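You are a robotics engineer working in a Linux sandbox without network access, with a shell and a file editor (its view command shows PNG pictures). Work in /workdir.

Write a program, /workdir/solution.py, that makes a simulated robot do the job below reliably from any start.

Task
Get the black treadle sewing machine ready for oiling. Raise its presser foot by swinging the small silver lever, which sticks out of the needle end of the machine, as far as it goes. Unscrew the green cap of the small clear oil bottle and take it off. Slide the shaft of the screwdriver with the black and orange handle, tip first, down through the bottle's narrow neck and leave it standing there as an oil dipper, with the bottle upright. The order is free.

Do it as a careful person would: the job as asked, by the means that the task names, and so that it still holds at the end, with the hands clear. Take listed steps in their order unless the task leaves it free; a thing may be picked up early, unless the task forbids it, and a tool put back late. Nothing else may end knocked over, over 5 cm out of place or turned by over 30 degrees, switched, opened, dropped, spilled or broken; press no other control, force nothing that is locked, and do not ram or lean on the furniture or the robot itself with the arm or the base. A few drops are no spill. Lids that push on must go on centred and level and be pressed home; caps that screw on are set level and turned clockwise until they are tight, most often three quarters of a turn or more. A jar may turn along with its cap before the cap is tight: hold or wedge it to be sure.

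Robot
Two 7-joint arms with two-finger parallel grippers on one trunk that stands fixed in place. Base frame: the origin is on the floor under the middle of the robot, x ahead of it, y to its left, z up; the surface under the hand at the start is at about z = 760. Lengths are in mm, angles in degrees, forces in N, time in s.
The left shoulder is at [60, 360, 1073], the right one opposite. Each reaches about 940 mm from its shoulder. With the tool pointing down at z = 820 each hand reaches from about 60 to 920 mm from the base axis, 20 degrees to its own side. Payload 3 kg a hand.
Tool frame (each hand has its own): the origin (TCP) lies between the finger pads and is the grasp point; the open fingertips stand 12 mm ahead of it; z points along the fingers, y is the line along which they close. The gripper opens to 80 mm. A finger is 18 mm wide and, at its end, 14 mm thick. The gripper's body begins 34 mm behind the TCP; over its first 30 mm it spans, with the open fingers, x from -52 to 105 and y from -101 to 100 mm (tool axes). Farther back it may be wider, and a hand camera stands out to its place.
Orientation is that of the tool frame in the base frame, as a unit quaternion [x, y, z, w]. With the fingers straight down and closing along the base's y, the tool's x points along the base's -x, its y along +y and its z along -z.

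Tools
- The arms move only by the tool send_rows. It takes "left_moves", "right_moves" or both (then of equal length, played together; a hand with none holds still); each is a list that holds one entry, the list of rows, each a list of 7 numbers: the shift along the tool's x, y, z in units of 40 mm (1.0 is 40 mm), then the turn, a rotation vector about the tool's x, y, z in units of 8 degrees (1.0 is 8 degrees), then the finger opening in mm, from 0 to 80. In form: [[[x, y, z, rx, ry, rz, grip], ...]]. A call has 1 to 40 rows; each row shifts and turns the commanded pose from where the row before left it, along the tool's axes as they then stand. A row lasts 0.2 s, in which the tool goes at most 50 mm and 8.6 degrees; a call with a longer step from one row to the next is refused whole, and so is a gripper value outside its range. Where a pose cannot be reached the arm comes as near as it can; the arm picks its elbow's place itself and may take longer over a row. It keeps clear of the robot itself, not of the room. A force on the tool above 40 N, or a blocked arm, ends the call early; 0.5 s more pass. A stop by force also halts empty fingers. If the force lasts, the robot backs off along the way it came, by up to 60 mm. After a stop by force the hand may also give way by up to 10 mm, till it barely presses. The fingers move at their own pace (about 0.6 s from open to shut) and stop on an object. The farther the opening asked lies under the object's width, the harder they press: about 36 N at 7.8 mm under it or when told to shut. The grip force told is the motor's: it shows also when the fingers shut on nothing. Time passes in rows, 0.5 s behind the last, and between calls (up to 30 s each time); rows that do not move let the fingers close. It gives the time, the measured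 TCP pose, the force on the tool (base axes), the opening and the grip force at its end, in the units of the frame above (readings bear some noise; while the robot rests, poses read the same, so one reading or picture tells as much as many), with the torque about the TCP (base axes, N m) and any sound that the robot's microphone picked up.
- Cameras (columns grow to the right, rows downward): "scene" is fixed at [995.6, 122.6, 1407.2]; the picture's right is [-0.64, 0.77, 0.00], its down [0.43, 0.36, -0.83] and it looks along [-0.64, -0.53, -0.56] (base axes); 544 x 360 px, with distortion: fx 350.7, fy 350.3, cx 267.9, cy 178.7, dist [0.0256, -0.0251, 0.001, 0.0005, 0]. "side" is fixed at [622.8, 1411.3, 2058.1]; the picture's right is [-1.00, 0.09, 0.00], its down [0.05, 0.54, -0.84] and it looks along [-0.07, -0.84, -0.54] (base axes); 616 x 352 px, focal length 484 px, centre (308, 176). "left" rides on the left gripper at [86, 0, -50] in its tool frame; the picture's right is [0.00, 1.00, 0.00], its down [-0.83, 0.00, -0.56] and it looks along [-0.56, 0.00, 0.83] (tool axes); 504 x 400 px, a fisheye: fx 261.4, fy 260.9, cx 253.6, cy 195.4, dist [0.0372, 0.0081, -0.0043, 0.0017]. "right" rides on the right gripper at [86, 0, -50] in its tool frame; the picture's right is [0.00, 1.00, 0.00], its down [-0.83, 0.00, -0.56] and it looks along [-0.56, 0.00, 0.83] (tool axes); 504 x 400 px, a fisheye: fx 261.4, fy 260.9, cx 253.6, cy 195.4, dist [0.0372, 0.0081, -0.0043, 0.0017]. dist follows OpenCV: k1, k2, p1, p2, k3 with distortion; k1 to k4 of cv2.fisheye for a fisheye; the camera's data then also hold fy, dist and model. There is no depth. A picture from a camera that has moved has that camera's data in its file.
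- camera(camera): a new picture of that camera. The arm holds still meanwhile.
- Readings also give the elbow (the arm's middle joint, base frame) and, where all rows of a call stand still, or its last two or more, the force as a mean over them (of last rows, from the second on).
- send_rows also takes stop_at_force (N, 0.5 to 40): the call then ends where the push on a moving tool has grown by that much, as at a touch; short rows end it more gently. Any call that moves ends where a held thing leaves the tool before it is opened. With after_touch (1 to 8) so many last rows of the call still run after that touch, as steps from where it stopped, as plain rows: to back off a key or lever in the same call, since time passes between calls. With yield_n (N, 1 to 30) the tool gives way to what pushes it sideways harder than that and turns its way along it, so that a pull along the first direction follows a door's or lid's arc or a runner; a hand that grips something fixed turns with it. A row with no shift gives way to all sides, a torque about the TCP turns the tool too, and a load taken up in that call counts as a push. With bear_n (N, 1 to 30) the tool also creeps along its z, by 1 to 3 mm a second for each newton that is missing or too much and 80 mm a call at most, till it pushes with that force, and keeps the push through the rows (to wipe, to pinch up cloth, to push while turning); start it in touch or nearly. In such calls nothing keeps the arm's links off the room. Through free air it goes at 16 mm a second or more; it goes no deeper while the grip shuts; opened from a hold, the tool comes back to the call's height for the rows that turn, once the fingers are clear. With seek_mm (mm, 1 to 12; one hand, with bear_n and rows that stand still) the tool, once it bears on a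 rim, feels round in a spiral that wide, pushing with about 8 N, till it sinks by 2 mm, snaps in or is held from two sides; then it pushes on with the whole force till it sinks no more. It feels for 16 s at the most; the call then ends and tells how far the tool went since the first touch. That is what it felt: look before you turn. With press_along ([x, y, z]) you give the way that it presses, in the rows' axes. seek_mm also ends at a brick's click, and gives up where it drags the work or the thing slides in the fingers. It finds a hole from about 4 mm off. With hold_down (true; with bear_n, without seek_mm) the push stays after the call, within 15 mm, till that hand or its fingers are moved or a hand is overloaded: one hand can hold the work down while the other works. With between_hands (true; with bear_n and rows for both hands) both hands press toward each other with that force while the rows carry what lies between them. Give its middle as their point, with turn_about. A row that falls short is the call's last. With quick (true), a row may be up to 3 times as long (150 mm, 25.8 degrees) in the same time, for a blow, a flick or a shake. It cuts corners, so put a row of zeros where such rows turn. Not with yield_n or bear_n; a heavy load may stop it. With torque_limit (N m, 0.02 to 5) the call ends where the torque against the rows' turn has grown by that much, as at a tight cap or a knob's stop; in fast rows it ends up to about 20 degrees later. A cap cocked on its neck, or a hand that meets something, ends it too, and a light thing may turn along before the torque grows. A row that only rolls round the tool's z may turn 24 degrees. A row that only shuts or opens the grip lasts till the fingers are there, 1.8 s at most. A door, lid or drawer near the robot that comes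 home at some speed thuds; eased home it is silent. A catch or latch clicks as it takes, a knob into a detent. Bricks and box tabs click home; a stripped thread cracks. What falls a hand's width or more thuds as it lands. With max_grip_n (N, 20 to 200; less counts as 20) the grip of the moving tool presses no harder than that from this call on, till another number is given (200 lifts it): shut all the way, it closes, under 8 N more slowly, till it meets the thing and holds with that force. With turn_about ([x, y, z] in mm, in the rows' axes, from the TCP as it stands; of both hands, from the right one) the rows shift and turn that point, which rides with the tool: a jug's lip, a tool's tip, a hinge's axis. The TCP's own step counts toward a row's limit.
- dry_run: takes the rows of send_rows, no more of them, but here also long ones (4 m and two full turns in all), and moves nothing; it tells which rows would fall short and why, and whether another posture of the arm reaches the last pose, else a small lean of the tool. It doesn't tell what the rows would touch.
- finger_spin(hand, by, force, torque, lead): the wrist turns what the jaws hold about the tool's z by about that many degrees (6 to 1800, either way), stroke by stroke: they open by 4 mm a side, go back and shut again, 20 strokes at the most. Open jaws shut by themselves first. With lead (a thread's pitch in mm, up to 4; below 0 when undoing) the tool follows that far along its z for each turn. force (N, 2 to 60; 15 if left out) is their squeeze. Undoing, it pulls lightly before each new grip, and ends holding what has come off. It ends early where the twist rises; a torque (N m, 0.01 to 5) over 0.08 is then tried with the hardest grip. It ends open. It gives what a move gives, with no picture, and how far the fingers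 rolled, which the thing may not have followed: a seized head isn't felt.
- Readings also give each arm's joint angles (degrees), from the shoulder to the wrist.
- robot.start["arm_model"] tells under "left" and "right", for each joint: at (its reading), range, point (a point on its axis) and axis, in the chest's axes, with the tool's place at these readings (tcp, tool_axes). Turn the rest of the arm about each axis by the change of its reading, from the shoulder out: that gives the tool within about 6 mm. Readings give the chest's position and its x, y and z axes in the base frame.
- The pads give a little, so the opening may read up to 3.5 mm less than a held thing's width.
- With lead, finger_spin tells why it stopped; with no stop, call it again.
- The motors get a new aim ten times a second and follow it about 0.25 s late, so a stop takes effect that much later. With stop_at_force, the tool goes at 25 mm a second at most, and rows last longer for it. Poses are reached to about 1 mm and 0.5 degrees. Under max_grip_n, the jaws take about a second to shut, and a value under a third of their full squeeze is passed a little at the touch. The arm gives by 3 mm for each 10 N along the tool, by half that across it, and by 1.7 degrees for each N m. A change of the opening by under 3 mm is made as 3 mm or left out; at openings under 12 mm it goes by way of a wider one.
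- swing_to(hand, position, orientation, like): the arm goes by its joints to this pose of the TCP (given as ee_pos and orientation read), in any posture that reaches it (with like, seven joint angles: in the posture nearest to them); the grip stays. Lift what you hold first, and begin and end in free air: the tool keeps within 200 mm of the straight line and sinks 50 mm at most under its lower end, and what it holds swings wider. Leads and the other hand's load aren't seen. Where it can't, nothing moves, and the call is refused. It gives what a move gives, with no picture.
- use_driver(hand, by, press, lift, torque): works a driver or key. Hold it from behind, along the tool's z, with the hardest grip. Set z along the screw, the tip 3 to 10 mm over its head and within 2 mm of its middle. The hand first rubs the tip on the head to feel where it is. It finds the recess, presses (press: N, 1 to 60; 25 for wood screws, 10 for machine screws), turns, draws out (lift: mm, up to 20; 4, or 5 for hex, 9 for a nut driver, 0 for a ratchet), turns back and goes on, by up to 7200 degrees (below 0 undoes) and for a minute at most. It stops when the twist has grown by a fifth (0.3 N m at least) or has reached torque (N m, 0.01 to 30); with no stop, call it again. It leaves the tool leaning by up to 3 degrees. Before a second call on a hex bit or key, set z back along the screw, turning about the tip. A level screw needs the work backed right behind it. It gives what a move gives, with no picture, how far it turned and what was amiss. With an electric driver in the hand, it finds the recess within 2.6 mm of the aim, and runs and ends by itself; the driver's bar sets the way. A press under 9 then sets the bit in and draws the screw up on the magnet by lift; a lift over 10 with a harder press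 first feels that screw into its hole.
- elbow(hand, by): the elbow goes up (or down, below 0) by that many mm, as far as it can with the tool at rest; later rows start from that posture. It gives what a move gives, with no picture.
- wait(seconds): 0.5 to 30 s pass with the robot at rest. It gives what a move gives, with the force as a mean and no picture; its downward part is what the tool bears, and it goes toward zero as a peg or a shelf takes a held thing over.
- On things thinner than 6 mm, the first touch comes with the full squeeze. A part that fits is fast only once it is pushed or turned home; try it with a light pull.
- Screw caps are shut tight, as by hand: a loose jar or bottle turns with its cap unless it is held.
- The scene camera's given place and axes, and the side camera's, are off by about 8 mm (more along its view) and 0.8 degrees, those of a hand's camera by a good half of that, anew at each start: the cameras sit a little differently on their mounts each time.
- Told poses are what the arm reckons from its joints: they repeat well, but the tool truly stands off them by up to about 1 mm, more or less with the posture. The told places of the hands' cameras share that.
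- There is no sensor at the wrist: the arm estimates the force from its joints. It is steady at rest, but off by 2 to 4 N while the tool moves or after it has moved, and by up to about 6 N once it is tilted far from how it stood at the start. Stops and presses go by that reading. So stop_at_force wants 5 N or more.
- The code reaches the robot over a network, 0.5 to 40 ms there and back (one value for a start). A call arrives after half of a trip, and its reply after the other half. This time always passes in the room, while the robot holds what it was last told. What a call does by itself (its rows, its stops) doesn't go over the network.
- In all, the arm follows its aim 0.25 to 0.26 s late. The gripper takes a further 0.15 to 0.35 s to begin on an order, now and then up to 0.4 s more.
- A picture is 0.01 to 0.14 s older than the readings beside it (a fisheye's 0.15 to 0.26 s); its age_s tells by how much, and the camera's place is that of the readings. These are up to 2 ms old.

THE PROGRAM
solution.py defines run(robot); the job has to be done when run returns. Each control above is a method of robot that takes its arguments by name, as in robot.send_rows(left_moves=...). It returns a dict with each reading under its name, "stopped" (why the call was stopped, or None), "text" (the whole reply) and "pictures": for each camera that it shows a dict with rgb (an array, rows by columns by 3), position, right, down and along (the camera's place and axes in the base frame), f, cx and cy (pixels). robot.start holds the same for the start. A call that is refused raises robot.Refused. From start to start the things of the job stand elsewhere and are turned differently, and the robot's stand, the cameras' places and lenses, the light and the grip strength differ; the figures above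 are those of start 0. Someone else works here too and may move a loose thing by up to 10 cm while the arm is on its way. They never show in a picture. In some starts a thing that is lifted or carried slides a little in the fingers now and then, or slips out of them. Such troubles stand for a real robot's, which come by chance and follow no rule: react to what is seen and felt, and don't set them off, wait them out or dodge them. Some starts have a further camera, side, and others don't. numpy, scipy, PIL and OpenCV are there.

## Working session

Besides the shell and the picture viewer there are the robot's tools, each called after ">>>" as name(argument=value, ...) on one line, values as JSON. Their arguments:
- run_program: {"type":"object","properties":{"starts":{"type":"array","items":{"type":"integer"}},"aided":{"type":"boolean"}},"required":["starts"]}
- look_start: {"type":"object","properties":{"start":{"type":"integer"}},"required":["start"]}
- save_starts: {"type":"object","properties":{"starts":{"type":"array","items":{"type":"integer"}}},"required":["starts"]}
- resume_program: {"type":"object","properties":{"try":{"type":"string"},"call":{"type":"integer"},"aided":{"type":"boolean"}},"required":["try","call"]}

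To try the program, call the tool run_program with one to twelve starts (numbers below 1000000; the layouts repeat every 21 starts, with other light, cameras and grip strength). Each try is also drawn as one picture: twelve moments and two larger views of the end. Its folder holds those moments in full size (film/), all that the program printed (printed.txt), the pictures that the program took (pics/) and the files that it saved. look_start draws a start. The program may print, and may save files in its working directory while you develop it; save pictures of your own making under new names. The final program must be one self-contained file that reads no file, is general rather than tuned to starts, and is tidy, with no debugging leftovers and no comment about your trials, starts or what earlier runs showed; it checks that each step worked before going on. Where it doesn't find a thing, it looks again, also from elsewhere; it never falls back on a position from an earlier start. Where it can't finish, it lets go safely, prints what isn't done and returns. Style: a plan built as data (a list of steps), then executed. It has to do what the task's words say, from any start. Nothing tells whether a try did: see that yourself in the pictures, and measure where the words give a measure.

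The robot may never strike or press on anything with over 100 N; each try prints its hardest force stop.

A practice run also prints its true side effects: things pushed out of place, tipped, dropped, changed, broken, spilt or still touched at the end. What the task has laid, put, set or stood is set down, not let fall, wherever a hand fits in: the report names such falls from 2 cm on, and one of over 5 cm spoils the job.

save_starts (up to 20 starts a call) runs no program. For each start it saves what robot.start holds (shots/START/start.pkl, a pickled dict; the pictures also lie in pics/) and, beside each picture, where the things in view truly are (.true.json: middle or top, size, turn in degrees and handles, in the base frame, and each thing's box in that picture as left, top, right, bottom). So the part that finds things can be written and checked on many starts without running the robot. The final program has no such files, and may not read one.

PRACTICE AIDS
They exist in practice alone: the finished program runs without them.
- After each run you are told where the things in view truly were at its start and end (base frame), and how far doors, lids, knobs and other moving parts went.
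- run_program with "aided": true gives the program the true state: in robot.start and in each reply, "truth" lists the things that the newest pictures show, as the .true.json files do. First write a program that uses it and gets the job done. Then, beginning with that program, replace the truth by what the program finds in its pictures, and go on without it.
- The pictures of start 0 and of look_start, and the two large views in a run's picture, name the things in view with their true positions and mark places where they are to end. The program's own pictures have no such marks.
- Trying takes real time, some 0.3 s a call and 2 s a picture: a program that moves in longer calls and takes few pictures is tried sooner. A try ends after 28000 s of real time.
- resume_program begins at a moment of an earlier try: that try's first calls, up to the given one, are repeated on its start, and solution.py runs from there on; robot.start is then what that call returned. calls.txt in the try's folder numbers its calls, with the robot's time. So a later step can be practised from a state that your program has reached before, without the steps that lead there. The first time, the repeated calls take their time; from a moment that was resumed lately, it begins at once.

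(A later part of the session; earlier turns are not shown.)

```bash
cd /workdir; cut -c1-170 runs/019_start6/log.txt | grep -v ' swing ' | head -230
```

```text
      truth L [815.0, -248.0, 885.0] yaw None tilt None 0.0 
      truth B [682.0, -416.0, 835.0] yaw -112.0 tilt 0  
      truth D [731.0, -113.0, 775.0] yaw -149.0 tilt 0  [[779.0, -84.0, 775.0]]
      truth C [682.0, -416.0, 908.0] yaw -112.0 tilt 0  
== find the sewing machine
2 1.0 R9 l camer   [ 335.2   29.6 1132.2] w 80.1 F [0. 0. 0.]   
4 2.5 R19 r camer   [ 442.9 -386.1 1141.1] w 80.1 F [0.1 0.  0.1]   
   > find_machine 0 ('err', array([-0.9, -0.7]), -0.2)
   > find_cap 1 ('err', array([ 0.8, -1.3,  0. ]))
   > find_lying_driver 2 ('err', array([93.1, 45.2, -0.9]), 'tip', array([273.2, 139.1,  -0.9]))
== raise the presser foot
   travel a good view 255 best 77
13 17.2 R107 r camer   [ 691.9 -272.1  905.7] w 80.1 F [-0.4  0.8 -0.5]   
   > find_machine 3 ('err', array([0. , 1.2]), -0.0)
   travel the lever 449 best 66
17 29.1 R177 r send_ 3  [ 816.  -229.1  957.2] w 80.1 F [-2.1 -0.6 -2.8]   
18 32.5 R201 r send_ 14  [ 812.7 -229.7  898.5] w 80.1 F [-1.2  0.6 -2.3]   
      truth L [819.0, -248.0, 853.0] yaw None tilt None 41.8 
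      truth treadle machine presser foot [845.0, -285.0, 788.0] yaw None tilt None 9.6 
19 35.8 R225 r send_ 18 12 [ 817.5 -229.   888.5] w 79.8 F [-2.4  1.   0.4]  stopped in row 14 (right hand): the force on the tool changed by as much as was asked; the he
      truth L [823.0, -248.0, 847.0] yaw None tilt None 50.0 
20 38.3 R240 r send_ 10  [ 792.9 -203.9  962.4] w 80.1 F [-0.2 -0.4 -3.2]   
== hold the bottle
   travel the bottle 12 best 56
23 54.1 R335 r camer   [ 630.3 -326.4  878.6] w 80.1 F [-1.  -0.7 -1.9]   
   > find_cap 4 ('err', array([-0.8,  0.5,  0. ]))
24 55.3 R340 r send_ 3  [ 646.5 -354.5  843.5] w 80.1 F [-0.8  0.4 -2.6]   
26 56.3 R347 r camer   [ 646.1 -354.7  843.4] w 80.1 F [-0.5  0.  -2.8]   
   > find_cap 5 ('err', array([ 1.6, -2.7,  0. ]))
27 59.9 R364 r send_ 15 9 [ 681.1 -415.9  818.2] w 80.1 F [-1.4  0.6 -2. ]   
28 61.4 R376 r send_ 2  [ 681.6 -415.8  818.4] w 50.7 F [-1.5  0.1 -2.6]   
29 64.7 R400 r send_ 14  [ 635.9 -310.   831.2] w 50.7 F [-1.  -0.1 -3.9]   
      truth B [636.0, -310.0, 848.0] yaw -112.0 tilt 0  
      truth C [636.0, -310.0, 921.0] yaw -112.0 tilt 0  
30 66.0 R408 r send_ 4  [ 635.3 -309.6  818.6] w 50.7 F [-0.7 -0.1 -2.6]   
      truth B [636.0, -310.0, 835.0] yaw -112.0 tilt 0  
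      truth C [636.0, -310.0, 908.0] yaw -112.0 tilt 0  
31 67.3 R416 r send_ 2  [ 635.3 -309.6  818.7] w 79.8 F [-0.8  0.  -1.3]   
32 69.8 R427 r send_ 10  [ 583.3 -219.9  878.1] w 79.8 F [-0.7 -0.7 -3.9]   
   travel the bottle 14 best 75
42 86.7 R508 l camer   [ 536.4 -273.8  878.7] w 80.1 F [ 4.5  0.  -1.7]   
   > find_cap 6 ('err', array([ 4.1, -1.4,  0. ]))
43 87.9 R513 l send_ 3  [ 574.  -287.5  844.4] w 80.1 F [ 2.7 -0.1 -0.4]   
45 88.9 R521 l camer   [ 573.8 -287.1  843.4] w 80.1 F [ 3.  -0.3 -0.7]   
   > find_cap 7 ('err', array([ 0.9, -1.2,  0. ]))
46 92.5 R537 l send_ 15 9 [ 640.7 -311.3  818.6] w 80.1 F [ 1.9 -1.3  0.3]   
47 94.3 R548 l send_ 2  [ 640.7 -311.2  818.4] w 51.0 F [ 1.5 -0.7  0.2]   
== unscrew the cap
   travel the cap 4 best 52
49 98.3 R572 r send_ 2  [ 639.8 -311.4  991.8] w 49.8 F [-0.3  0.4 -0.2]   
51 99.3 R581 r camer   [ 639.8 -311.3  991.5] w 49.8 F [-0.3  0.4 -0.2]   
   > find_cap 8 ('err', array([-0.4,  1.6,  0. ]))
52 100.6 R589 r send_ 4  [ 634.8 -308.1  933.1] w 49.8 F [-0.5 -0.6  0.2]   
53 102.3 R600 r send_ 6 9 [ 635.  -308.   911.5] w 49.8 F [ 0.2 -1.   1.1]   
54 104.1 R612 r send_ 4  [ 634.9 -308.7  912. ] w 32.4 F [-1.3  0.   3.5]   
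55 105.8 R624 r send_ 4  [ 635.4 -308.7  911.1] w 49.5 F [-0.6 -0.8  0.6]   
56 107.5 R637 r send_ 4  [ 634.8 -308.5  912.3] w 32.4 F [-0.9 -1.4  3.8]   
57 109.2 R650 r send_ 4  [ 635.  -308.4  911. ] w 50.4 F [-0.6 -0.2  0.2]   
58 111.4 R668 r send_ 4  [ 634.9 -308.9  911.7] w 32.7 F [-1.7  0.7  2.4]   
59 113.2 R682 r send_ 4  [ 634.9 -308.1  911.1] w 49.5 F [-0.8  0.3  0.1]   
60 114.9 R696 r send_ 4  [ 634.6 -308.8  911.8] w 32.7 F [-1.8 -0.8  3.7]   
61 116.7 R708 r send_ 4  [ 635.2 -308.9  910.9] w 49.8 F [-1.1  0.8  1.3]   
62 118.4 R722 r send_ 4  [ 634.8 -308.3  911.4] w 32.7 F [-1.2 -0.5  0.8]   
63 120.2 R740 r send_ 4  [ 634.4 -307.9  911.6] w 49.8 F [-0.5  0.9  0.2]   
64 121.9 R753 r send_ 4  [ 634.8 -308.4  911.1] w 32.7 F [-1.  -0.7  0.6]   
65 123.8 R766 r send_ 7 9 [ 634.7 -308.8  924.9] w 32.7 F [-1.1 -0.6  0.4]   
      truth C [635.0, -310.0, 925.0] yaw -112.0 tilt 0  
66 124.7 R773 r send_ 2  [ 634.4 -308.1  951.5] w 32.7 F [-0.1  0.2 -0.4]   
      truth C [635.0, -309.0, 951.0] yaw -112.0 tilt 0  
== lay the cap down
   travel a place for the cap 55 best 65
67 129.4 R814 r send_ 18  [679.4  12.3 849.6] w 32.7 F [-0.4 -1.   0.5]   
      truth C [681.0, 11.0, 850.0] yaw -112.0 tilt 0  
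68 130.5 R824 r send_ 3  [680.2  11.5 781.1] w 32.7 F [0.2 0.1 1.1]   
      truth C [681.0, 11.0, 781.0] yaw -112.0 tilt 0  
69 132.7 R848 r send_ 10 7 [680.   12.4 773.9] w 32.7 F [0.4 0.4 1.6]  stopped in row 8 (right hand): the force on the tool changed by as much as was asked; the  
      truth C [681.0, 11.0, 774.0] yaw -112.0 tilt 0  
70 134.0 R863 r send_ 2  [679.5  11.4 774.2] w 49.8 F [0.7 0.2 0.4]   
      truth C [684.0, 19.0, 767.0] yaw -112.0 tilt 0  
      truth red sash [623.0, 170.0, 722.0] yaw None tilt None  
71 135.7 R879 r send_ 6  [680.   10.3 850.1] w 49.8 F [ 0.2  0.  -0.4]   
== let go of the bottle
74 140.4 R913 l send_ 2  [ 640.6 -311.5  818.4] w 80.1 F [ 2.  -0.7 -1.5]   
75 142.9 R926 l send_ 10  [ 542.  -275.8  878.2] w 80.1 F [ 3.5 -2.5 -2. ]   
== look into the neck
   travel a good view 696 best 74
79 148.4 R954 l camer   [ 593.4 -288.6  957.5] w 80.1 F [1.1 0.1 0. ]   
   > find_neck 9 ('err', array([1.7, 2.7, 0. ]))
== leave the bottle in its place
   travel the bottle 12 best 50
86 163.5 R1020 r send_ 2  [ 584.2 -216.2  878.3] w 79.8 F [-2.4  0.1 -2.2]   
88 164.5 R1026 r camer   [ 584.1 -216.2  878.3] w 79.8 F [-2.3  0.2 -2.2]   
   > find_open_bottle 10 ('err', array([ 0.8, -0.4,  0. ]))
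89 165.7 R1032 r send_ 3  [ 601.3 -246.6  843.4] w 79.8 F [-1.6  1.2 -2.6]   
91 166.7 R1039 r camer   [ 601.4 -246.6  843.5] w 79.8 F [-1.7  1.  -2.7]   
   > find_open_bottle 11 ('err', array([-0.4, -1.4,  0. ]))
92 170.2 R1055 r send_ 15 9 [ 636.9 -307.9  818.5] w 79.8 F [-0.9 -0.1 -3.1]   
93 171.7 R1069 r send_ 2  [ 637.  -307.8  818.7] w 51.0 F [-1.5 -0.8 -2.7]   
      truth B [638.0, -309.0, 835.0] yaw -112.0 tilt 0  
94 175.0 R1090 r send_ 14  [ 681.5 -416.4  830. ] w 51.0 F [-0.9  0.8 -4.8]   
      truth B [682.0, -418.0, 847.0] yaw -112.0 tilt 0  
95 176.3 R1099 r send_ 4  [ 681.9 -416.5  818.7] w 51.0 F [-3.  -0.2 -1.3]   
      truth B [682.0, -418.0, 835.0] yaw -112.0 tilt 0  
96 177.7 R1128 r send_ 2  [ 682.  -416.7  817.7] w 79.8 F [-1.7  0.4 -2.8]   
      truth B [682.0, -417.0, 835.0] yaw -112.0 tilt 1  
97 180.2 R1191 r send_ 10  [ 629.5 -326.5  876.8] w 79.8 F [-1.6 -1.6 -3.6]   
      truth B [684.0, -419.0, 836.0] yaw -109.0 tilt 2  
== look into the neck
   travel a good view 250 best 78
      truth B [679.0, -419.0, 836.0] yaw -102.0 tilt 2  
100 183.7 R1304 r camer   [ 673.4 -369.4  955.1] w 79.8 F [-1.3  0.2 -0.7]   
   > find_neck 12 ('err', array([-2.6,  5.5,  0. ]))
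== pick up the screwdriver
   travel the screwdriver 10 best 93
      truth B [682.0, -415.0, 836.0] yaw -99.0 tilt 2  
      truth B [679.0, -418.0, 836.0] yaw -95.0 tilt 2  
      truth B [680.0, -420.0, 836.0] yaw -93.0 tilt 2  
      truth B [680.0, -415.0, 836.0] yaw -91.0 tilt 2  
105 189.5 R1469 r camer   [ 749.8 -100.9  884.7] w 79.8 F [-1.1 -0.4  0.4]   
   > find_lying_driver 13 ('err', array([-1.1,  2.1, -0.9]), 'tip', array([-2.1,  3.8, -0.9]))
!! pick up the screwdriver: the screwdriver is not where it was
== pick up the screwdriver
   travel the screwdriver 7 best 82
      truth B [679.0, -418.0, 836.0] yaw -85.0 tilt 2  
      truth B [685.0, -416.0, 836.0] yaw -82.0 tilt 2  
      truth B [680.0, -420.0, 836.0] yaw -78.0 tilt 2  
      truth B [683.0, -415.0, 836.0] yaw -75.0 tilt 2  
      truth B [685.0, -418.0, 836.0] yaw -73.0 tilt 2  
111 198.4 R1969 r camer   [773.3 -85.9 886. ] w 79.8 F [-1.4  0.9 -0.1]   
   > find_lying_driver 14 ('err', array([-2.9,  1.3, -0.9]), 'tip', array([-2.7,  1. , -0.9]))
112 199.9 R2052 r send_ 4  [770.6 -85.2 811.1] w 48.0 F [-0.6  0.6  1.1]   
113 201.8 R2132 r send_ 7 9 [770.8 -85.8 775.8] w 48.0 F [-0.6  0.2  0. ]   
      truth B [681.0, -421.0, 836.0] yaw -66.0 tilt 2  
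114 203.7 R2189 r send_ 2  [771.  -86.  775.8] w 32.4 F [-0.5  0.1  0.4]   
      truth D [731.0, -113.0, 775.0] yaw -148.0 tilt 1  [[778.0, -83.0, 775.0]]
      truth B [679.0, -417.0, 836.0] yaw -61.0 tilt 2  
116 204.7 R2226 r camer   [771.  -86.  775.8] w 32.4 F [-0.6  0.1  0.3]   
      truth B [679.0, -419.0, 836.0] yaw -61.0 tilt 2  
   > shows 15 True
117 206.0 R2270 r send_ 4  [770.8 -85.6 815.7] w 32.4 F [-1.3  0.2 -0.5]   
      truth B [679.0, -416.0, 836.0] yaw -58.0 tilt 2  
      truth D [731.0, -113.0, 815.0] yaw -148.0 tilt 1  [[778.0, -83.0, 815.0]]
== stand the screwdriver in the bottle
   travel the bottle's neck 3 best 105
118 213.5 R2481 r send_ 29  [ 675.  -413.  1082.3] w 32.4 F [-1.6  0.6 -4. ]   
      truth D [672.0, -414.0, 1035.0] yaw 167.0 tilt 86  [[676.0, -415.0, 1091.0]]
      truth B [684.0, -416.0, 836.0] yaw -38.0 tilt 2  
      truth B [679.0, -418.0, 836.0] yaw -35.0 tilt 2  
      truth B [681.0, -421.0, 836.0] yaw -30.0 tilt 2  
      truth B [679.0, -418.0, 836.0] yaw -27.0 tilt 2  
      truth B [682.0, -415.0, 836.0] yaw -25.0 tilt 2  
124 222.7 R2733 l camer   [ 670.1 -243.1  964.5] w 80.1 F [ 4.1 -1.4 -0.3]   
   > find_open_bottle 16 ('err', array([ 1.6, -7.7,  0. ]))
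      truth B [683.0, -415.0, 836.0] yaw -23.0 tilt 2  
126 223.7 R2755 r camer   [ 674.5 -413.4 1082. ] w 32.4 F [-1.4 -0.7 -4.1]   
   > slide 17 7.0 [ 2.   1.6 -0.1] [2.  3.3 0.2]
127 224.4 R2770 r send_ 1  [ 674.5 -413.4 1082. ] w 32.4 F [-1.5 -0.6 -4.1]   
128 225.4 R2788 r send_ 2  [ 674.8 -413.5 1069.6] w 32.4 F [-1.9  0.1 -3.1]   
      truth D [672.0, -414.0, 1022.0] yaw 167.0 tilt 86  [[676.0, -415.0, 1079.0]]
129 227.5 R2825 r send_ 8 7 [ 675.  -413.6 1054.1] w 32.4 F [-2.3 -0.2 -2.8]   
      truth B [685.0, -418.0, 836.0] yaw -17.0 tilt 3  
      truth D [672.0, -414.0, 1007.0] yaw 166.0 tilt 86  [[676.0, -416.0, 1063.0]]
130 231.4 R2847 r send_ 17 8 [ 674.1 -413.2  971. ] w 32.4 F [-1.8  0.9 -3.3]   
      truth B [705.0, -420.0, 838.0] yaw -18.0 tilt 17  
      truth D [671.0, -414.0, 923.0] yaw 165.0 tilt 86  [[676.0, -415.0, 980.0]]
131 234.9 R2902 r send_ 15 7 [ 674.7 -413.3  948.6] w 32.4 F [-1.2  0.9 -2.4]   
      truth B [760.0, -469.0, 789.0] yaw 98.0 tilt 90  
      truth D [671.0, -414.0, 901.0] yaw 164.0 tilt 86  [[676.0, -415.0, 957.0]]
132 238.2 R3063 r send_ 14  [ 674.4 -414.1 1081.5] w 32.4 F [-1.1  0.6 -4.3]   
      truth D [671.0, -414.0, 1034.0] yaw 164.0 tilt 86  [[676.0, -416.0, 1090.0]]
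134 239.2 R3110 l camer   [ 670.1 -243.   964.5] w 80.1 F [ 3.7 -1.3 -1. ]   
   > find_open_bottle 18 None
   > find_open_bottle 19 None
   travel a good view 17 best 61
141 248.9 R3363 l camer   [ 634.6 -266.3  969.3] w 80.1 F [ 1.8 -2.1 -0.4]   
   > find_open_bottle 20 None
   travel a good view 17 best 2
144 251.7 R3387 l camer   [ 714.7 -203.7 1003.5] w 80.1 F [ 1.8 -2.6 -0.4]   
   > find_open_bottle 21 ('err', array([-43. , -31.4,   0. ]))
!! stand the screwdriver in the bottle: the bottle did not seem to be where it was
== put the screwdriver down again
   travel a place for the screwdriver 15 best 77
148 263.0 R3470 r send_ 26  [736.2 -85.2 811. ] w 32.4 F [-0.1 -0.2  0.2]   
      truth D [696.0, -112.0, 811.0] yaw -148.0 tilt 2  [[744.0, -82.0, 810.0]]
149 264.1 R3480 r send_ 3  [736.1 -85.2 785. ] w 32.4 F [-0.4 -0.1  0. ]   
      truth D [696.0, -112.0, 785.0] yaw -148.0 tilt 2  [[744.0, -82.0, 784.0]]
150 266.6 R3499 r send_ 9 7 [736.3 -85.4 775.6] w 32.4 F [-1.5  0.3  0.6]  stopped in row 9 (right hand): the force on the tool changed by as much as was asked; the  
      truth D [696.0, -112.0, 775.0] yaw -148.0 tilt 2  [[744.0, -82.0, 775.0]]
151 267.9 R3510 r send_ 2  [736.3 -85.5 775.5] w 48.3 F [-1.5  0.4  0.7]   
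      truth D [697.0, -113.0, 775.0] yaw -148.0 tilt 0  [[744.0, -83.0, 775.0]]
152 269.7 R3524 r send_ 6  [735.7 -86.  846.3] w 48.3 F [-1.1 -0.6  0.1]   
== look into the neck
   travel a good view 136 best 59
157 276.7 R3581 r camer   [ 715.8 -461.3 1001.7] w 48.3 F [-2.5  0.6 -1.1]   
   > find_neck 22 None
   > find_open_bottle 23 ('err', array([-45.7, -14.6,   0. ]))
   travel a good view 149 best 79
162 282.7 R3630 r camer   [ 690.4 -441.7  955.5] w 48.3 F [-1.1 -0.4 -2. ]   
   > find_neck 24 None
   > find_open_bottle 25 ('err', array([-164.4,   35.9,    0. ]))
   travel a good view 349 best 81
165 285.7 R3655 r camer   [ 588.4 -389.5  959.2] w 48.3 F [-1.5 -0.8 -1.4]   
   > find_neck 26 None
   > find_open_bottle 27 None
   travel a good view 192 best 79
168 289.4 R3683 r camer   [ 585.6 -279.2  968.7] w 48.3 F [-1.9 -0.2 -2.6]   
   > find_open_bottle 28 ('err', array([-69.4, -11. ,   0. ]))
!! look into the neck: the open neck is not to be seen
== look into the neck
   travel a good view 193 best 80
171 292.4 R3708 r camer   [ 682.5 -432.9  954.6] w 48.3 F [-2.1 -1.3 -0.6]   
   > find_neck 29 None
   > find_open_bottle 30 ('err', array([-164.4,   75.6,    0. ]))
   travel a good view 442 best 81
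174 295.5 R3736 r camer   [ 588.6 -350.9  959.2] w 48.3 F [-1.8 -0.5 -0.9]   
   > find_neck 31 None
   > find_open_bottle 32 None
   travel a good view 199 best 80
177 298.2 R3758 r camer   [ 585.  -239.8  968.6] w 48.3 F [-0.9 -0.9 -3.4]   
   > find_open_bottle 33 None
   travel a good view 199 best 73
181 302.6 R3793 r camer   [ 515.6 -460.4 1014.1] w 48.3 F [-1.4  0.3  0.5]   
   > find_open_bottle 34 ('err', array([-41.7, 139.3,   0. ]))
   travel a good view 312 best 78
184 306.1 R3822 r camer   [ 693.6 -297.2  961.3] w 48.3 F [-1.2 -0.2  0. ]   
   > find_neck 35 None
   > find_open_bottle 36 ('err', array([-150.9,  218.9,    0. ]))
!! look into the neck: the open neck is not to be seen
== clear the hands
== look into the neck
```

View /workdir/runs/019_start6/film.png

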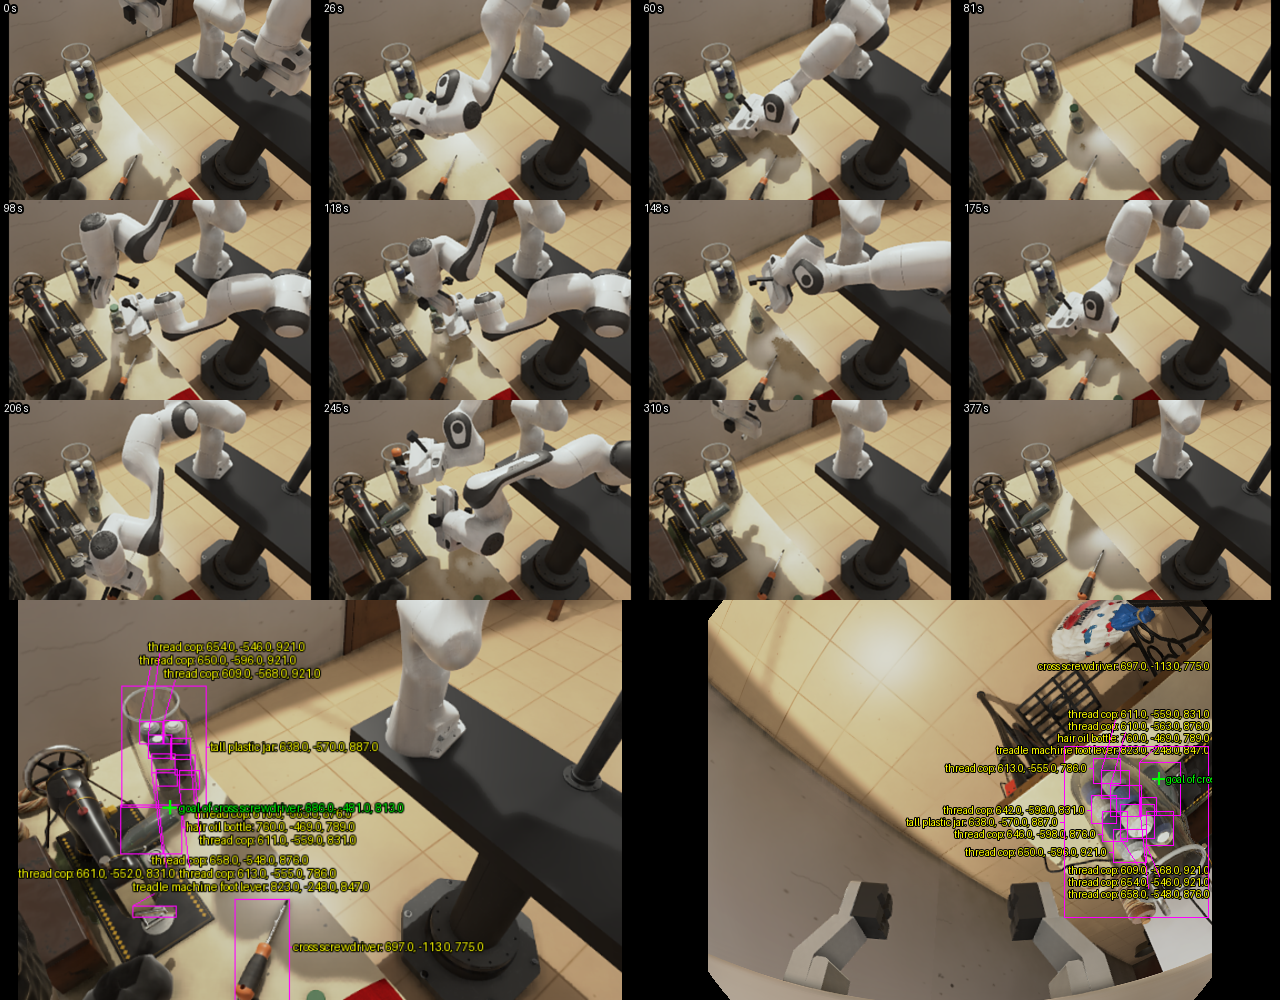

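```bash
cd /workdir && for f in runs/*/log.txt; do n=$(grep -c 'truth B .* tilt [1-9]' $f); c=$(grep -c 'leave the bottle' $f); echo "$f wob=$n return=$c Bmoves=$(grep -c 'truth B' $f)"; done | awk '$2!="wob=0" || $3!="return=0" || $4!="Bmoves=1"'; echo; cut -c1-170 runs/019_start19/log.txt | grep -v ' swing ' | sed -n 14,200p
```

```text
runs/015_start23/log.txt wob=6 return=0 Bmoves=8
runs/016_start1/log.txt wob=0 return=0 Bmoves=2
runs/016_start5/log.txt wob=2 return=0 Bmoves=7
runs/016_start6/log.txt wob=40 return=1 Bmoves=45
runs/017_start11/log.txt wob=0 return=1 Bmoves=5
runs/017_start20/log.txt wob=0 return=0 Bmoves=2
runs/019_start19/log.txt wob=7 return=0 Bmoves=9
runs/019_start20/log.txt wob=2 return=0 Bmoves=5
runs/019_start6/log.txt wob=25 return=1 Bmoves=31
runs/019_start8/log.txt wob=1 return=0 Bmoves=3

   > find_machine 3 ('err', array([2.1, 0.6]), 0.2)
   travel the lever 109 best 57
14 23.8 R155 r send_ 3  [ 780.6 -187.4  929.5] w 79.9 F [ 1.   1.2 -1.4]   
15 27.1 R177 r send_ 14  [ 778.5 -188.4  869.6] w 79.9 F [-0.2  0.3 -2. ]   heard: click
      truth L [823.0, -148.0, 847.0] yaw None tilt None 50.0 
      truth treadle machine presser foot [845.0, -185.0, 787.0] yaw None tilt None 11.5 
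16 30.0 R197 r send_ 16 12 [ 782.4 -188.7  862.8] w 79.7 F [-1.2  0.3  2.6]  stopped in row 11 (right hand): the force on the tool changed by as much as was asked; the 
17 32.5 R212 r send_ 10  [ 749.5 -174.4  933.5] w 79.9 F [ 1.8 -1.  -1.1]   
== hold the bottle
   travel the bottle 6 best 62
27 45.5 R298 r camer   [ 636.2 -112.4  878.8] w 79.9 F [ 0.7  1.8 -2.6]   
   > find_cap 4 ('err', array([0.7, 1.9, 0. ]))
28 46.6 R305 r send_ 3  [649.1 -76.7 843.5] w 79.9 F [ 0.1  2.9 -1.3]   
30 47.6 R313 r camer   [649.2 -76.7 843.7] w 79.9 F [ 0.2  2.8 -1.1]   
   > find_cap 5 ('err', array([1.7, 4.5, 0. ]))
31 51.2 R335 r send_ 15 9 [673.9 -10.8 818.4] w 79.9 F [ 0.   1.7 -1.8]   
32 53.0 R348 r send_ 2  [673.8 -10.4 818.4] w 50.9 F [-0.7  3.1 -1.6]   
== unscrew the cap
   travel the cap 4 best 48
35 59.7 R408 l send_ 2  [673.5 -11.4 991.4] w 49.9 F [ 1.1  2.2 -0.4]   
37 60.7 R419 l camer   [673.4 -11.5 991.4] w 49.9 F [ 1.2  2.2 -0.3]   
   > find_cap 6 ('err', array([1.1, 1.1, 0. ]))
38 62.1 R429 l send_ 4  [673.3 -12.1 932.7] w 49.9 F [0.2 0.6 0.6]   
39 63.8 R443 l send_ 6 9 [673.7 -12.4 910.7] w 49.9 F [0.7 1.7 1.7]   
40 65.6 R463 l send_ 4  [673.1 -11.9 911.5] w 31.9 F [-2.9  1.7  3.3]   
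41 67.3 R477 l send_ 4  [674.1 -11.9 910.8] w 49.9 F [1.4 0.8 0.1]   
42 69.5 R496 l send_ 4  [673.2 -11.8 911. ] w 32.2 F [-0.8  3.   1.5]   
43 71.1 R508 l send_ 4  [674.4 -12.6 911.4] w 50.2 F [0.7 0.9 0.7]   
44 72.8 R523 l send_ 4  [674.  -12.1 911.4] w 32.2 F [-2.1  0.3  0.8]   
45 74.5 R536 l send_ 4  [673.7 -12.6 911.2] w 50.2 F [ 1.  -0.1 -1.4]   
46 76.2 R551 l send_ 4  [673.8 -12.3 911.6] w 32.2 F [-2.5  2.2  3.2]   
47 77.8 R563 l send_ 4  [673.9 -12.1 910.8] w 50.2 F [0.5 1.4 0.1]   
48 79.5 R578 l send_ 4  [673.5 -12.2 911.1] w 31.9 F [-0.2  1.7  1.4]   
49 81.2 R590 l send_ 4  [673.6 -12.7 910.6] w 49.9 F [1.3 0.5 0.1]   
50 82.9 R607 l send_ 4  [673.7 -12.  910.9] w 31.9 F [ 0.9  0.4 -0.1]   
      truth C [674.0, -13.0, 911.0] yaw -120.0 tilt 1  
51 84.8 R624 l send_ 7 9 [674.2 -12.2 924.6] w 31.9 F [ 0.9  1.2 -0.9]   
      truth C [674.0, -13.0, 925.0] yaw -121.0 tilt 1  
52 85.8 R632 l send_ 2  [673.8 -12.4 950.4] w 31.9 F [ 0.8  1.2 -1.3]   
      truth C [674.0, -13.0, 951.0] yaw -121.0 tilt 1  
== lay the cap down
   travel a place for the cap 35 best 89
53 90.0 R668 l send_ 15  [620.3 229.5 849.9] w 31.9 F [0.9 1.4 1.9]   
      truth C [621.0, 229.0, 850.0] yaw -91.0 tilt 1  
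54 91.2 R678 l send_ 3  [620.7 229.  782. ] w 31.9 F [0.4 0.5 0.6]   
      truth C [621.0, 228.0, 782.0] yaw -91.0 tilt 1  
55 93.5 R706 l send_ 10 7 [621.4 229.1 774. ] w 31.9 F [0.8 0.6 0.9]  stopped in row 9 (left hand): the force on the tool changed by as much as was asked; the c 
      truth C [622.0, 228.0, 774.0] yaw -91.0 tilt 1  
56 94.8 R727 l send_ 2  [621.4 229.1 774.1] w 49.9 F [0.9 0.7 0.6]   
      truth C [622.0, 228.0, 768.0] yaw -87.0 tilt 0  
      truth red sash [624.0, 267.0, 724.0] yaw None tilt None  
57 96.5 R752 l send_ 6  [619.5 230.6 849.1] w 49.9 F [ 0.9 -0.6 -0.1]   
== let go of the bottle
60 101.2 R793 r send_ 2  [673.8 -10.7 818.5] w 79.9 F [-0.9  3.1 -1.7]   
61 103.7 R805 r send_ 10  [ 638.2 -109.3  877.5] w 79.9 F [ 0.   3.4 -1.9]   
== look into the neck
   travel a good view 684 best 76
66 109.3 R836 r camer   [677.3 -57.6 958.1] w 79.9 F [ 0.   1.  -0.7]   
   > find_neck 7 ('err', array([-1.9, -0.5,  0. ]))
== pick up the screwdriver
   travel the screwdriver 20 best 90
71 120.8 R894 l send_ 2  [599.2  80.5 884.7] w 79.9 F [ 1.1  0.  -0.7]   
73 121.8 R902 l camer   [599.2  80.4 884.7] w 79.9 F [ 1.1  0.1 -0.7]   
   > find_lying_driver 8 ('err', array([-0.4, -1.5, -0.9]), 'tip', array([-0.1, -1.5, -0.9]))
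74 123.5 R911 l send_ 4  [598.9  66.7 810.5] w 48.0 F [0.3 1.  1. ]   
75 125.4 R921 l send_ 7 9 [599.1  61.  776.9] w 48.0 F [0.8 0.4 0.8]   
76 127.0 R930 l send_ 2  [598.9  61.  776.9] w 33.1 F [ 1.  -0.2  0.6]   
78 128.0 R938 l camer   [598.9  61.1 776.9] w 33.1 F [ 1.  -0.3  0.6]   
   > shows 9 True
79 130.2 R950 l send_ 4  [600.   63.9 815.7] w 33.1 F [-0.3  0.3 -1.8]   
      truth D [601.0, 2.0, 814.0] yaw -89.0 tilt 0  [[600.0, 59.0, 814.0]]
== stand the screwdriver in the bottle
   travel the bottle's neck 8 best 120
80 144.6 R1089 l send_ 30  [ 671.7  -11.5 1094.8] w 33.1 F [ 0.9 -0.8 -0.8]   
      truth B [670.0, -15.0, 836.0] yaw -127.0 tilt 2  
      truth D [672.0, -9.0, 1033.0] yaw 80.0 tilt 86  [[671.0, -13.0, 1090.0]]
      truth B [672.0, -16.0, 836.0] yaw -124.0 tilt 2  
      truth B [674.0, -12.0, 836.0] yaw -120.0 tilt 2  
      truth B [671.0, -16.0, 836.0] yaw -118.0 tilt 2  
84 149.8 R1232 r camer   [ 518.9   22.4 1006.6] w 79.9 F [ 1.8 -1.4 -1.2]   
   > find_open_bottle 10 ('err', array([5.4, 6.6, 0. ]))
      truth B [669.0, -15.0, 836.0] yaw -116.0 tilt 2  
86 150.8 R1266 l camer   [ 670.9  -11.2 1094.8] w 33.1 F [ 1.  -1.6 -0.7]   
   > slide 11 3.5 [ 0.9  0.7 -0.9] [ 1.   3.  -0.8]
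87 151.6 R1289 l send_ 1  [ 670.9  -11.2 1094.8] w 33.1 F [ 1.  -1.6 -0.7]   
88 152.5 R1321 l send_ 2  [ 671.5  -11.3 1083.6] w 33.1 F [ 1.2 -1.9 -0.1]   
      truth B [672.0, -16.0, 836.0] yaw -112.0 tilt 2  
      truth D [672.0, -8.0, 1022.0] yaw 80.0 tilt 86  [[671.0, -13.0, 1079.0]]
89 154.6 R1392 l send_ 8 7 [ 671.8  -11.6 1067.1] w 33.1 F [ 1.1 -1.6  0.5]   
      truth B [672.0, -15.0, 835.0] yaw -110.0 tilt 1  
      truth D [672.0, -9.0, 1006.0] yaw 80.0 tilt 86  [[671.0, -13.0, 1062.0]]
90 158.5 R1511 l send_ 17 8 [671.4 -12.5 983.3] w 33.1 F [ 1.6 -2.3  0. ]   
      truth D [672.0, -10.0, 922.0] yaw 80.0 tilt 86  [[671.0, -14.0, 978.0]]
91 161.6 R1616 l send_ 15 7 [671.6 -12.8 970.8] w 33.1 F [ 1.3 -1.9  1. ]  stopped in row 13 (left hand): the force on the tool changed by as much as was asked; the  
      truth B [671.0, -16.0, 835.0] yaw -105.0 tilt 0  
      truth D [672.0, -10.0, 909.0] yaw 79.0 tilt 86  [[671.0, -15.0, 966.0]]
93 162.6 R1631 r camer   [ 518.9   22.5 1006.7] w 79.9 F [ 0.9 -1.2 -0.4]   
   > find_open_bottle 12 ('err', array([6. , 0.2, 0. ]))
94 163.9 R1642 l send_ 2  [672.  -12.6 970.9] w 79.9 F [ 1.4 -1.2  0.6]   
      truth D [672.0, -10.0, 909.0] yaw 86.0 tilt 83  [[671.0, -17.0, 965.0]]
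95 165.6 R1653 l send_ 6  [689.6  57.4 972.4] w 79.9 F [ 1.8 -2.2 -0.4]   
97 166.6 R1662 l camer   [690.1  57.  972.7] w 79.9 F [ 1.4 -1.8 -0.6]   
99 167.7 R1672 r camer   [ 518.9   22.5 1006.7] w 79.9 F [ 1.2 -1.1 -0.8]   
   > find_dipper 13 ('err', array([ 2. , -1.9, -1.1]), 'tip', array([ 3.9, -5.9, -1.2]))
== clear the hands
!! The machine is ready for oiling.
```

```bash
cd /workdir && for r in 015_start23 016_start5 016_start6 019_start20 019_start8 017_start11; do echo "#### $r"; cut -c1-150 runs/$r/log.txt | grep -v 'truth [CDL]' | grep -B4 -A3 -m3 'truth B .* tilt [1-9]' | head -30; done; echo; cut -c1-150 runs/017_start11/log.txt | grep -A14 'leave the bottle'
```

```text
#### 015_start23
   > find_cap 1 ('err', array([-0.5, -0.3,  0. ]))
16 28.6 r send_rows 4  [ 666.  -185.4  936. ] w 56.2 F [1.3 0.2 0.3]   
17 30.5 r send_rows 7 {'stop_at_force': 9} [ 666.1 -185.4  910.5] w 56.2 F [0.5 1.1 1. ]   
18 37.5 r finger_spin  {'by': -60.0} [ 666.  -186.   911.2] w 50.3 F [0.3 0.4 0.2]   
      truth B [666.0, -186.0, 835.0] yaw 39.0 tilt 1  
19 39.6 r send_rows 8  [ 665.9 -186.   911.3] w 56.2 F [0.7 1.1 0.1]   
20 46.5 r finger_spin  {'by': -60.0} [ 666.  -185.8  912.1] w 50.3 F [-0.2  0.5 -0.6]   
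      truth B [666.0, -186.0, 835.0] yaw 39.0 tilt 0  
--
39 114.2 r send_rows 8  [648.4  20.2 785.7] w 0.0 F [ 0.6 -0.1  1.8]  stopped in row 8 (right hand): the force on the tool passed its limit at 40 N (t
!! lay the cap down: the right arm was stopped: stopped in row 8 (right hand): the force on the tool passed its limit at 40 N (the readings are from a
== clear the hands
40 116.6 l swing_to   [ 464.2 -153.3  831. ] w 49.5 F [-1.8  0.6 -2.7] dq 2  
      truth B [469.0, -149.0, 846.0] yaw 76.0 tilt 24  
!! clear the hands: swing_to was refused: it found no way there; nothing moved
== clear the hands
41 119.0 l swing_to   [413.7 154.8 692.7] w 49.1 F [-1.3 -0.4 -2.6] dq 2  
      truth B [423.0, 159.0, 706.0] yaw 115.0 tilt 38  
42 120.6 l swing_to   [384.3 288.4 764.8] w 49.1 F [-1.  -0.6 -2.3] dq 3  
      truth B [392.0, 295.0, 778.0] yaw 140.0 tilt 38  
43 123.2 l swing_to   [410.8 520.2 954.6] w 49.1 F [ 0.6 -0.4 -2.4] dq 2  
#### 016_start5
51 106.4 R1076 l send_ 4  [740.   53.1 911. ] w 50.0 F [-0.3  0.   0. ]   
52 108.5 R1106 l send_ 4  [738.9  52.6 911.8] w 32.9 F [-3.5  1.2  0.1]   
53 111.2 R1143 l send_ 4  [739.4  52.6 910.9] w 50.0 F [ 1.1  1.2 -0.9]   
54 113.4 R1199 l send_ 4  [739.2  52.8 911.4] w 32.9 F [-4.3  0.3 -1.5]   
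      truth B [739.0, 49.0, 835.0] yaw -43.0 tilt 1  
55 115.1 R1225 l send_ 4  [739.8  52.3 911.3] w 50.0 F [-0.7 -0.5 -0.9]   
      truth B [738.0, 50.0, 835.0] yaw -43.0 tilt 0  
56 117.3 R1260 l send_ 4  [739.1  52.8 911.3] w 32.9 F [-3.7  0.7 -0.2]   
      truth B [739.0, 49.0, 835.0] yaw -43.0 tilt 1  
57 119.2 R1297 l send_ 7 9 [739.4  52.9 924.7] w 32.9 F [-0.5  0.6 -1.7]   
      truth B [738.0, 50.0, 835.0] yaw -43.0 tilt 0  
58 120.2 R1312 l send_ 2  [739.7  52.4 950.2] w 32.9 F [-1.   0.  -1.6]   
#### 016_start6
69 147.6 R1574 r swing   [721.9 -89.1 904. ] w 49.5 F [-1.1  1.2 -0.1] dq 0  
70 150.1 R1605 r swing   [ 632.7 -480.4 1061. ] w 49.5 F [-0.5  0.3  0.2] dq 0  
71 152.5 R1635 r swing   [ 340.8 -661.  1120.3] w 49.5 F [-0.4  0.6  0.7] dq 0  
72 153.8 R1685 l send_ 2  [ 598.1 -341.6  819.2] w 80.1 F [ 3.5 -1.1 -1.4]   
      truth B [596.0, -341.0, 835.0] yaw -112.0 tilt 1  
73 156.4 R1787 l send_ 10  [ 507.  -289.1  879.2] w 80.1 F [ 3.6 -1.4 -1.9]   
      truth B [594.0, -339.0, 836.0] yaw -115.0 tilt 2  
== leave the bottle in its place
   travel the bottle 11 best 51
74 159.6 R1901 l swing   [ 740.1   90.4 1082.9] w 80.1 F [ 1.4  1.3 -0.9] dq 0  
      truth B [595.0, -345.0, 836.0] yaw -121.0 tilt 2  
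75 162.1 R1994 l swing   [ 639.7  448.  1198.3] w 80.1 F [ 0.1 -1.2 -1.1] dq 7  
      truth B [598.0, -342.0, 836.0] yaw -126.0 tilt 2  
76 163.9 R2058 l swing   [ 429.5  554.2 1238.2] w 80.1 F [ 0.   1.1 -0.2] dq 1  
#### 019_start20
42 81.6 R570 l send_ 4  [613.2 187.1 911.4] w 50.0 F [-0.1 -0.2 -2.3]   
43 83.8 R587 l send_ 4  [613.2 186.9 911.3] w 32.0 F [ 0.5  0.3 -2.4]   
44 85.6 R599 l send_ 4  [613.3 186.8 911.3] w 50.0 F [-0.4 -0.8 -1.7]   
45 87.7 R621 l send_ 4  [613.4 187.3 911.4] w 32.0 F [ 0.4  0.9 -0.4]   
      truth B [615.0, 188.0, 835.0] yaw 167.0 tilt 1  
46 89.6 R636 l send_ 7 9 [613.2 187.3 925. ] w 32.0 F [-0.3  1.  -0.9]   
47 90.6 R643 l send_ 2  [613.6 187.3 951.2] w 32.0 F [-0.7  0.3 -2.1]   
      truth B [614.0, 187.0, 835.0] yaw 167.0 tilt 0  
== lay the cap down
   travel a place for the cap 93 best 78
48 96.1 R689 l send_ 22  [618.4 597.5 849.3] w 32.0 F [ 0.5  0.  -1.2]   
      truth B [614.0, 188.0, 835.0] yaw 167.0 tilt 1  
49 97.3 R699 l send_ 3  [618.7 597.5 781.1] w 32.0 F [-0.8  0.3 -1.5]   
      truth B [614.0, 187.0, 835.0] yaw 167.0 tilt 0  
50 99.6 R730 l send_ 10 7 [619.7 597.6 773.7] w 32.0 F [ 0.5  0.4 -0.4]  stopped in row 9 (left hand): the force on the tool changed by as much as was
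#### 019_start8
50 85.4 R593 r send_ 4  [ 610.3 -285.2  910.6] w 50.0 F [1.  0.9 0. ]   
51 87.2 R611 r send_ 4  [ 610.2 -284.8  911.1] w 33.0 F [-0.3  1.5 -0.3]   
52 89.0 R623 r send_ 4  [ 610.2 -284.7  911. ] w 50.0 F [-0.3  0.2 -1.5]   
53 90.7 R636 r send_ 4  [ 610.1 -285.1  911. ] w 33.0 F [ 0.3  0.6 -0.9]   
      truth B [612.0, -285.0, 835.0] yaw -30.0 tilt 1  
54 92.6 R651 r send_ 7 9 [ 610.4 -285.2  924.7] w 33.0 F [ 1.   1.4 -1.5]   
55 93.5 R657 r send_ 2  [ 610.4 -285.3  950.5] w 33.0 F [-1.   0.9 -0.5]   
== lay the cap down
#### 017_start11

== leave the bottle in its place
   travel the bottle 10 best 54
82 155.1 R1067 l swing   [ 730.5   92.7 1090.4] w 80.0 F [1.1 0.6 5.7] dq 1  
83 157.6 R1083 l swing   [ 640.   423.7 1173.1] w 80.0 F [ 0.7 -1.3  3.5] dq 6  
84 159.3 R1095 l swing   [ 339.5  659.7 1220.2] w 80.0 F [-0.6  0.4  0.2] dq 4  
85 161.1 R1105 r swing   [ 417.  -475.5 1283.5] w 50.1 F [ 0.7 -0.3 -2.2] dq 0  
86 163.0 R1116 r swing   [ 533.3 -319.4 1193.3] w 50.1 F [ 0.4 -0.8 -1.1] dq 2  
87 164.8 R1128 r swing   [ 499.3 -276.4  878.3] w 50.1 F [ 0.6  0.1 -0.5] dq 1  
88 166.1 R1135 r send_ 2  [ 499.8 -276.4  878.9] w 80.0 F [ 0.2 -0.2 -0.3]   
90 167.1 R1145 r camer   [ 499.8 -276.4  879. ] w 80.0 F [ 0.2 -0.2 -0.3]   
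   > find_oil 9 ('err', array([ 3.6, -2.7, -0. ]))
91 168.5 R1152 r send_ 4  [ 541.7 -295.2  828.4] w 80.0 F [-0.4 -0.7 -1.2]   
93 169.5 R1160 r camer   [ 542.4 -295.6  828.7] w 80.0 F [-0.6 -1.  -1.5]   
   > find_oil 10 ('err', array([ 2.3, -1.4, -0. ]))
94 172.7 R1179 r send_ 13 9 [ 600.7 -317.   819. ] w 80.0 F [ 0.5 -0.3 -1.5]   
```

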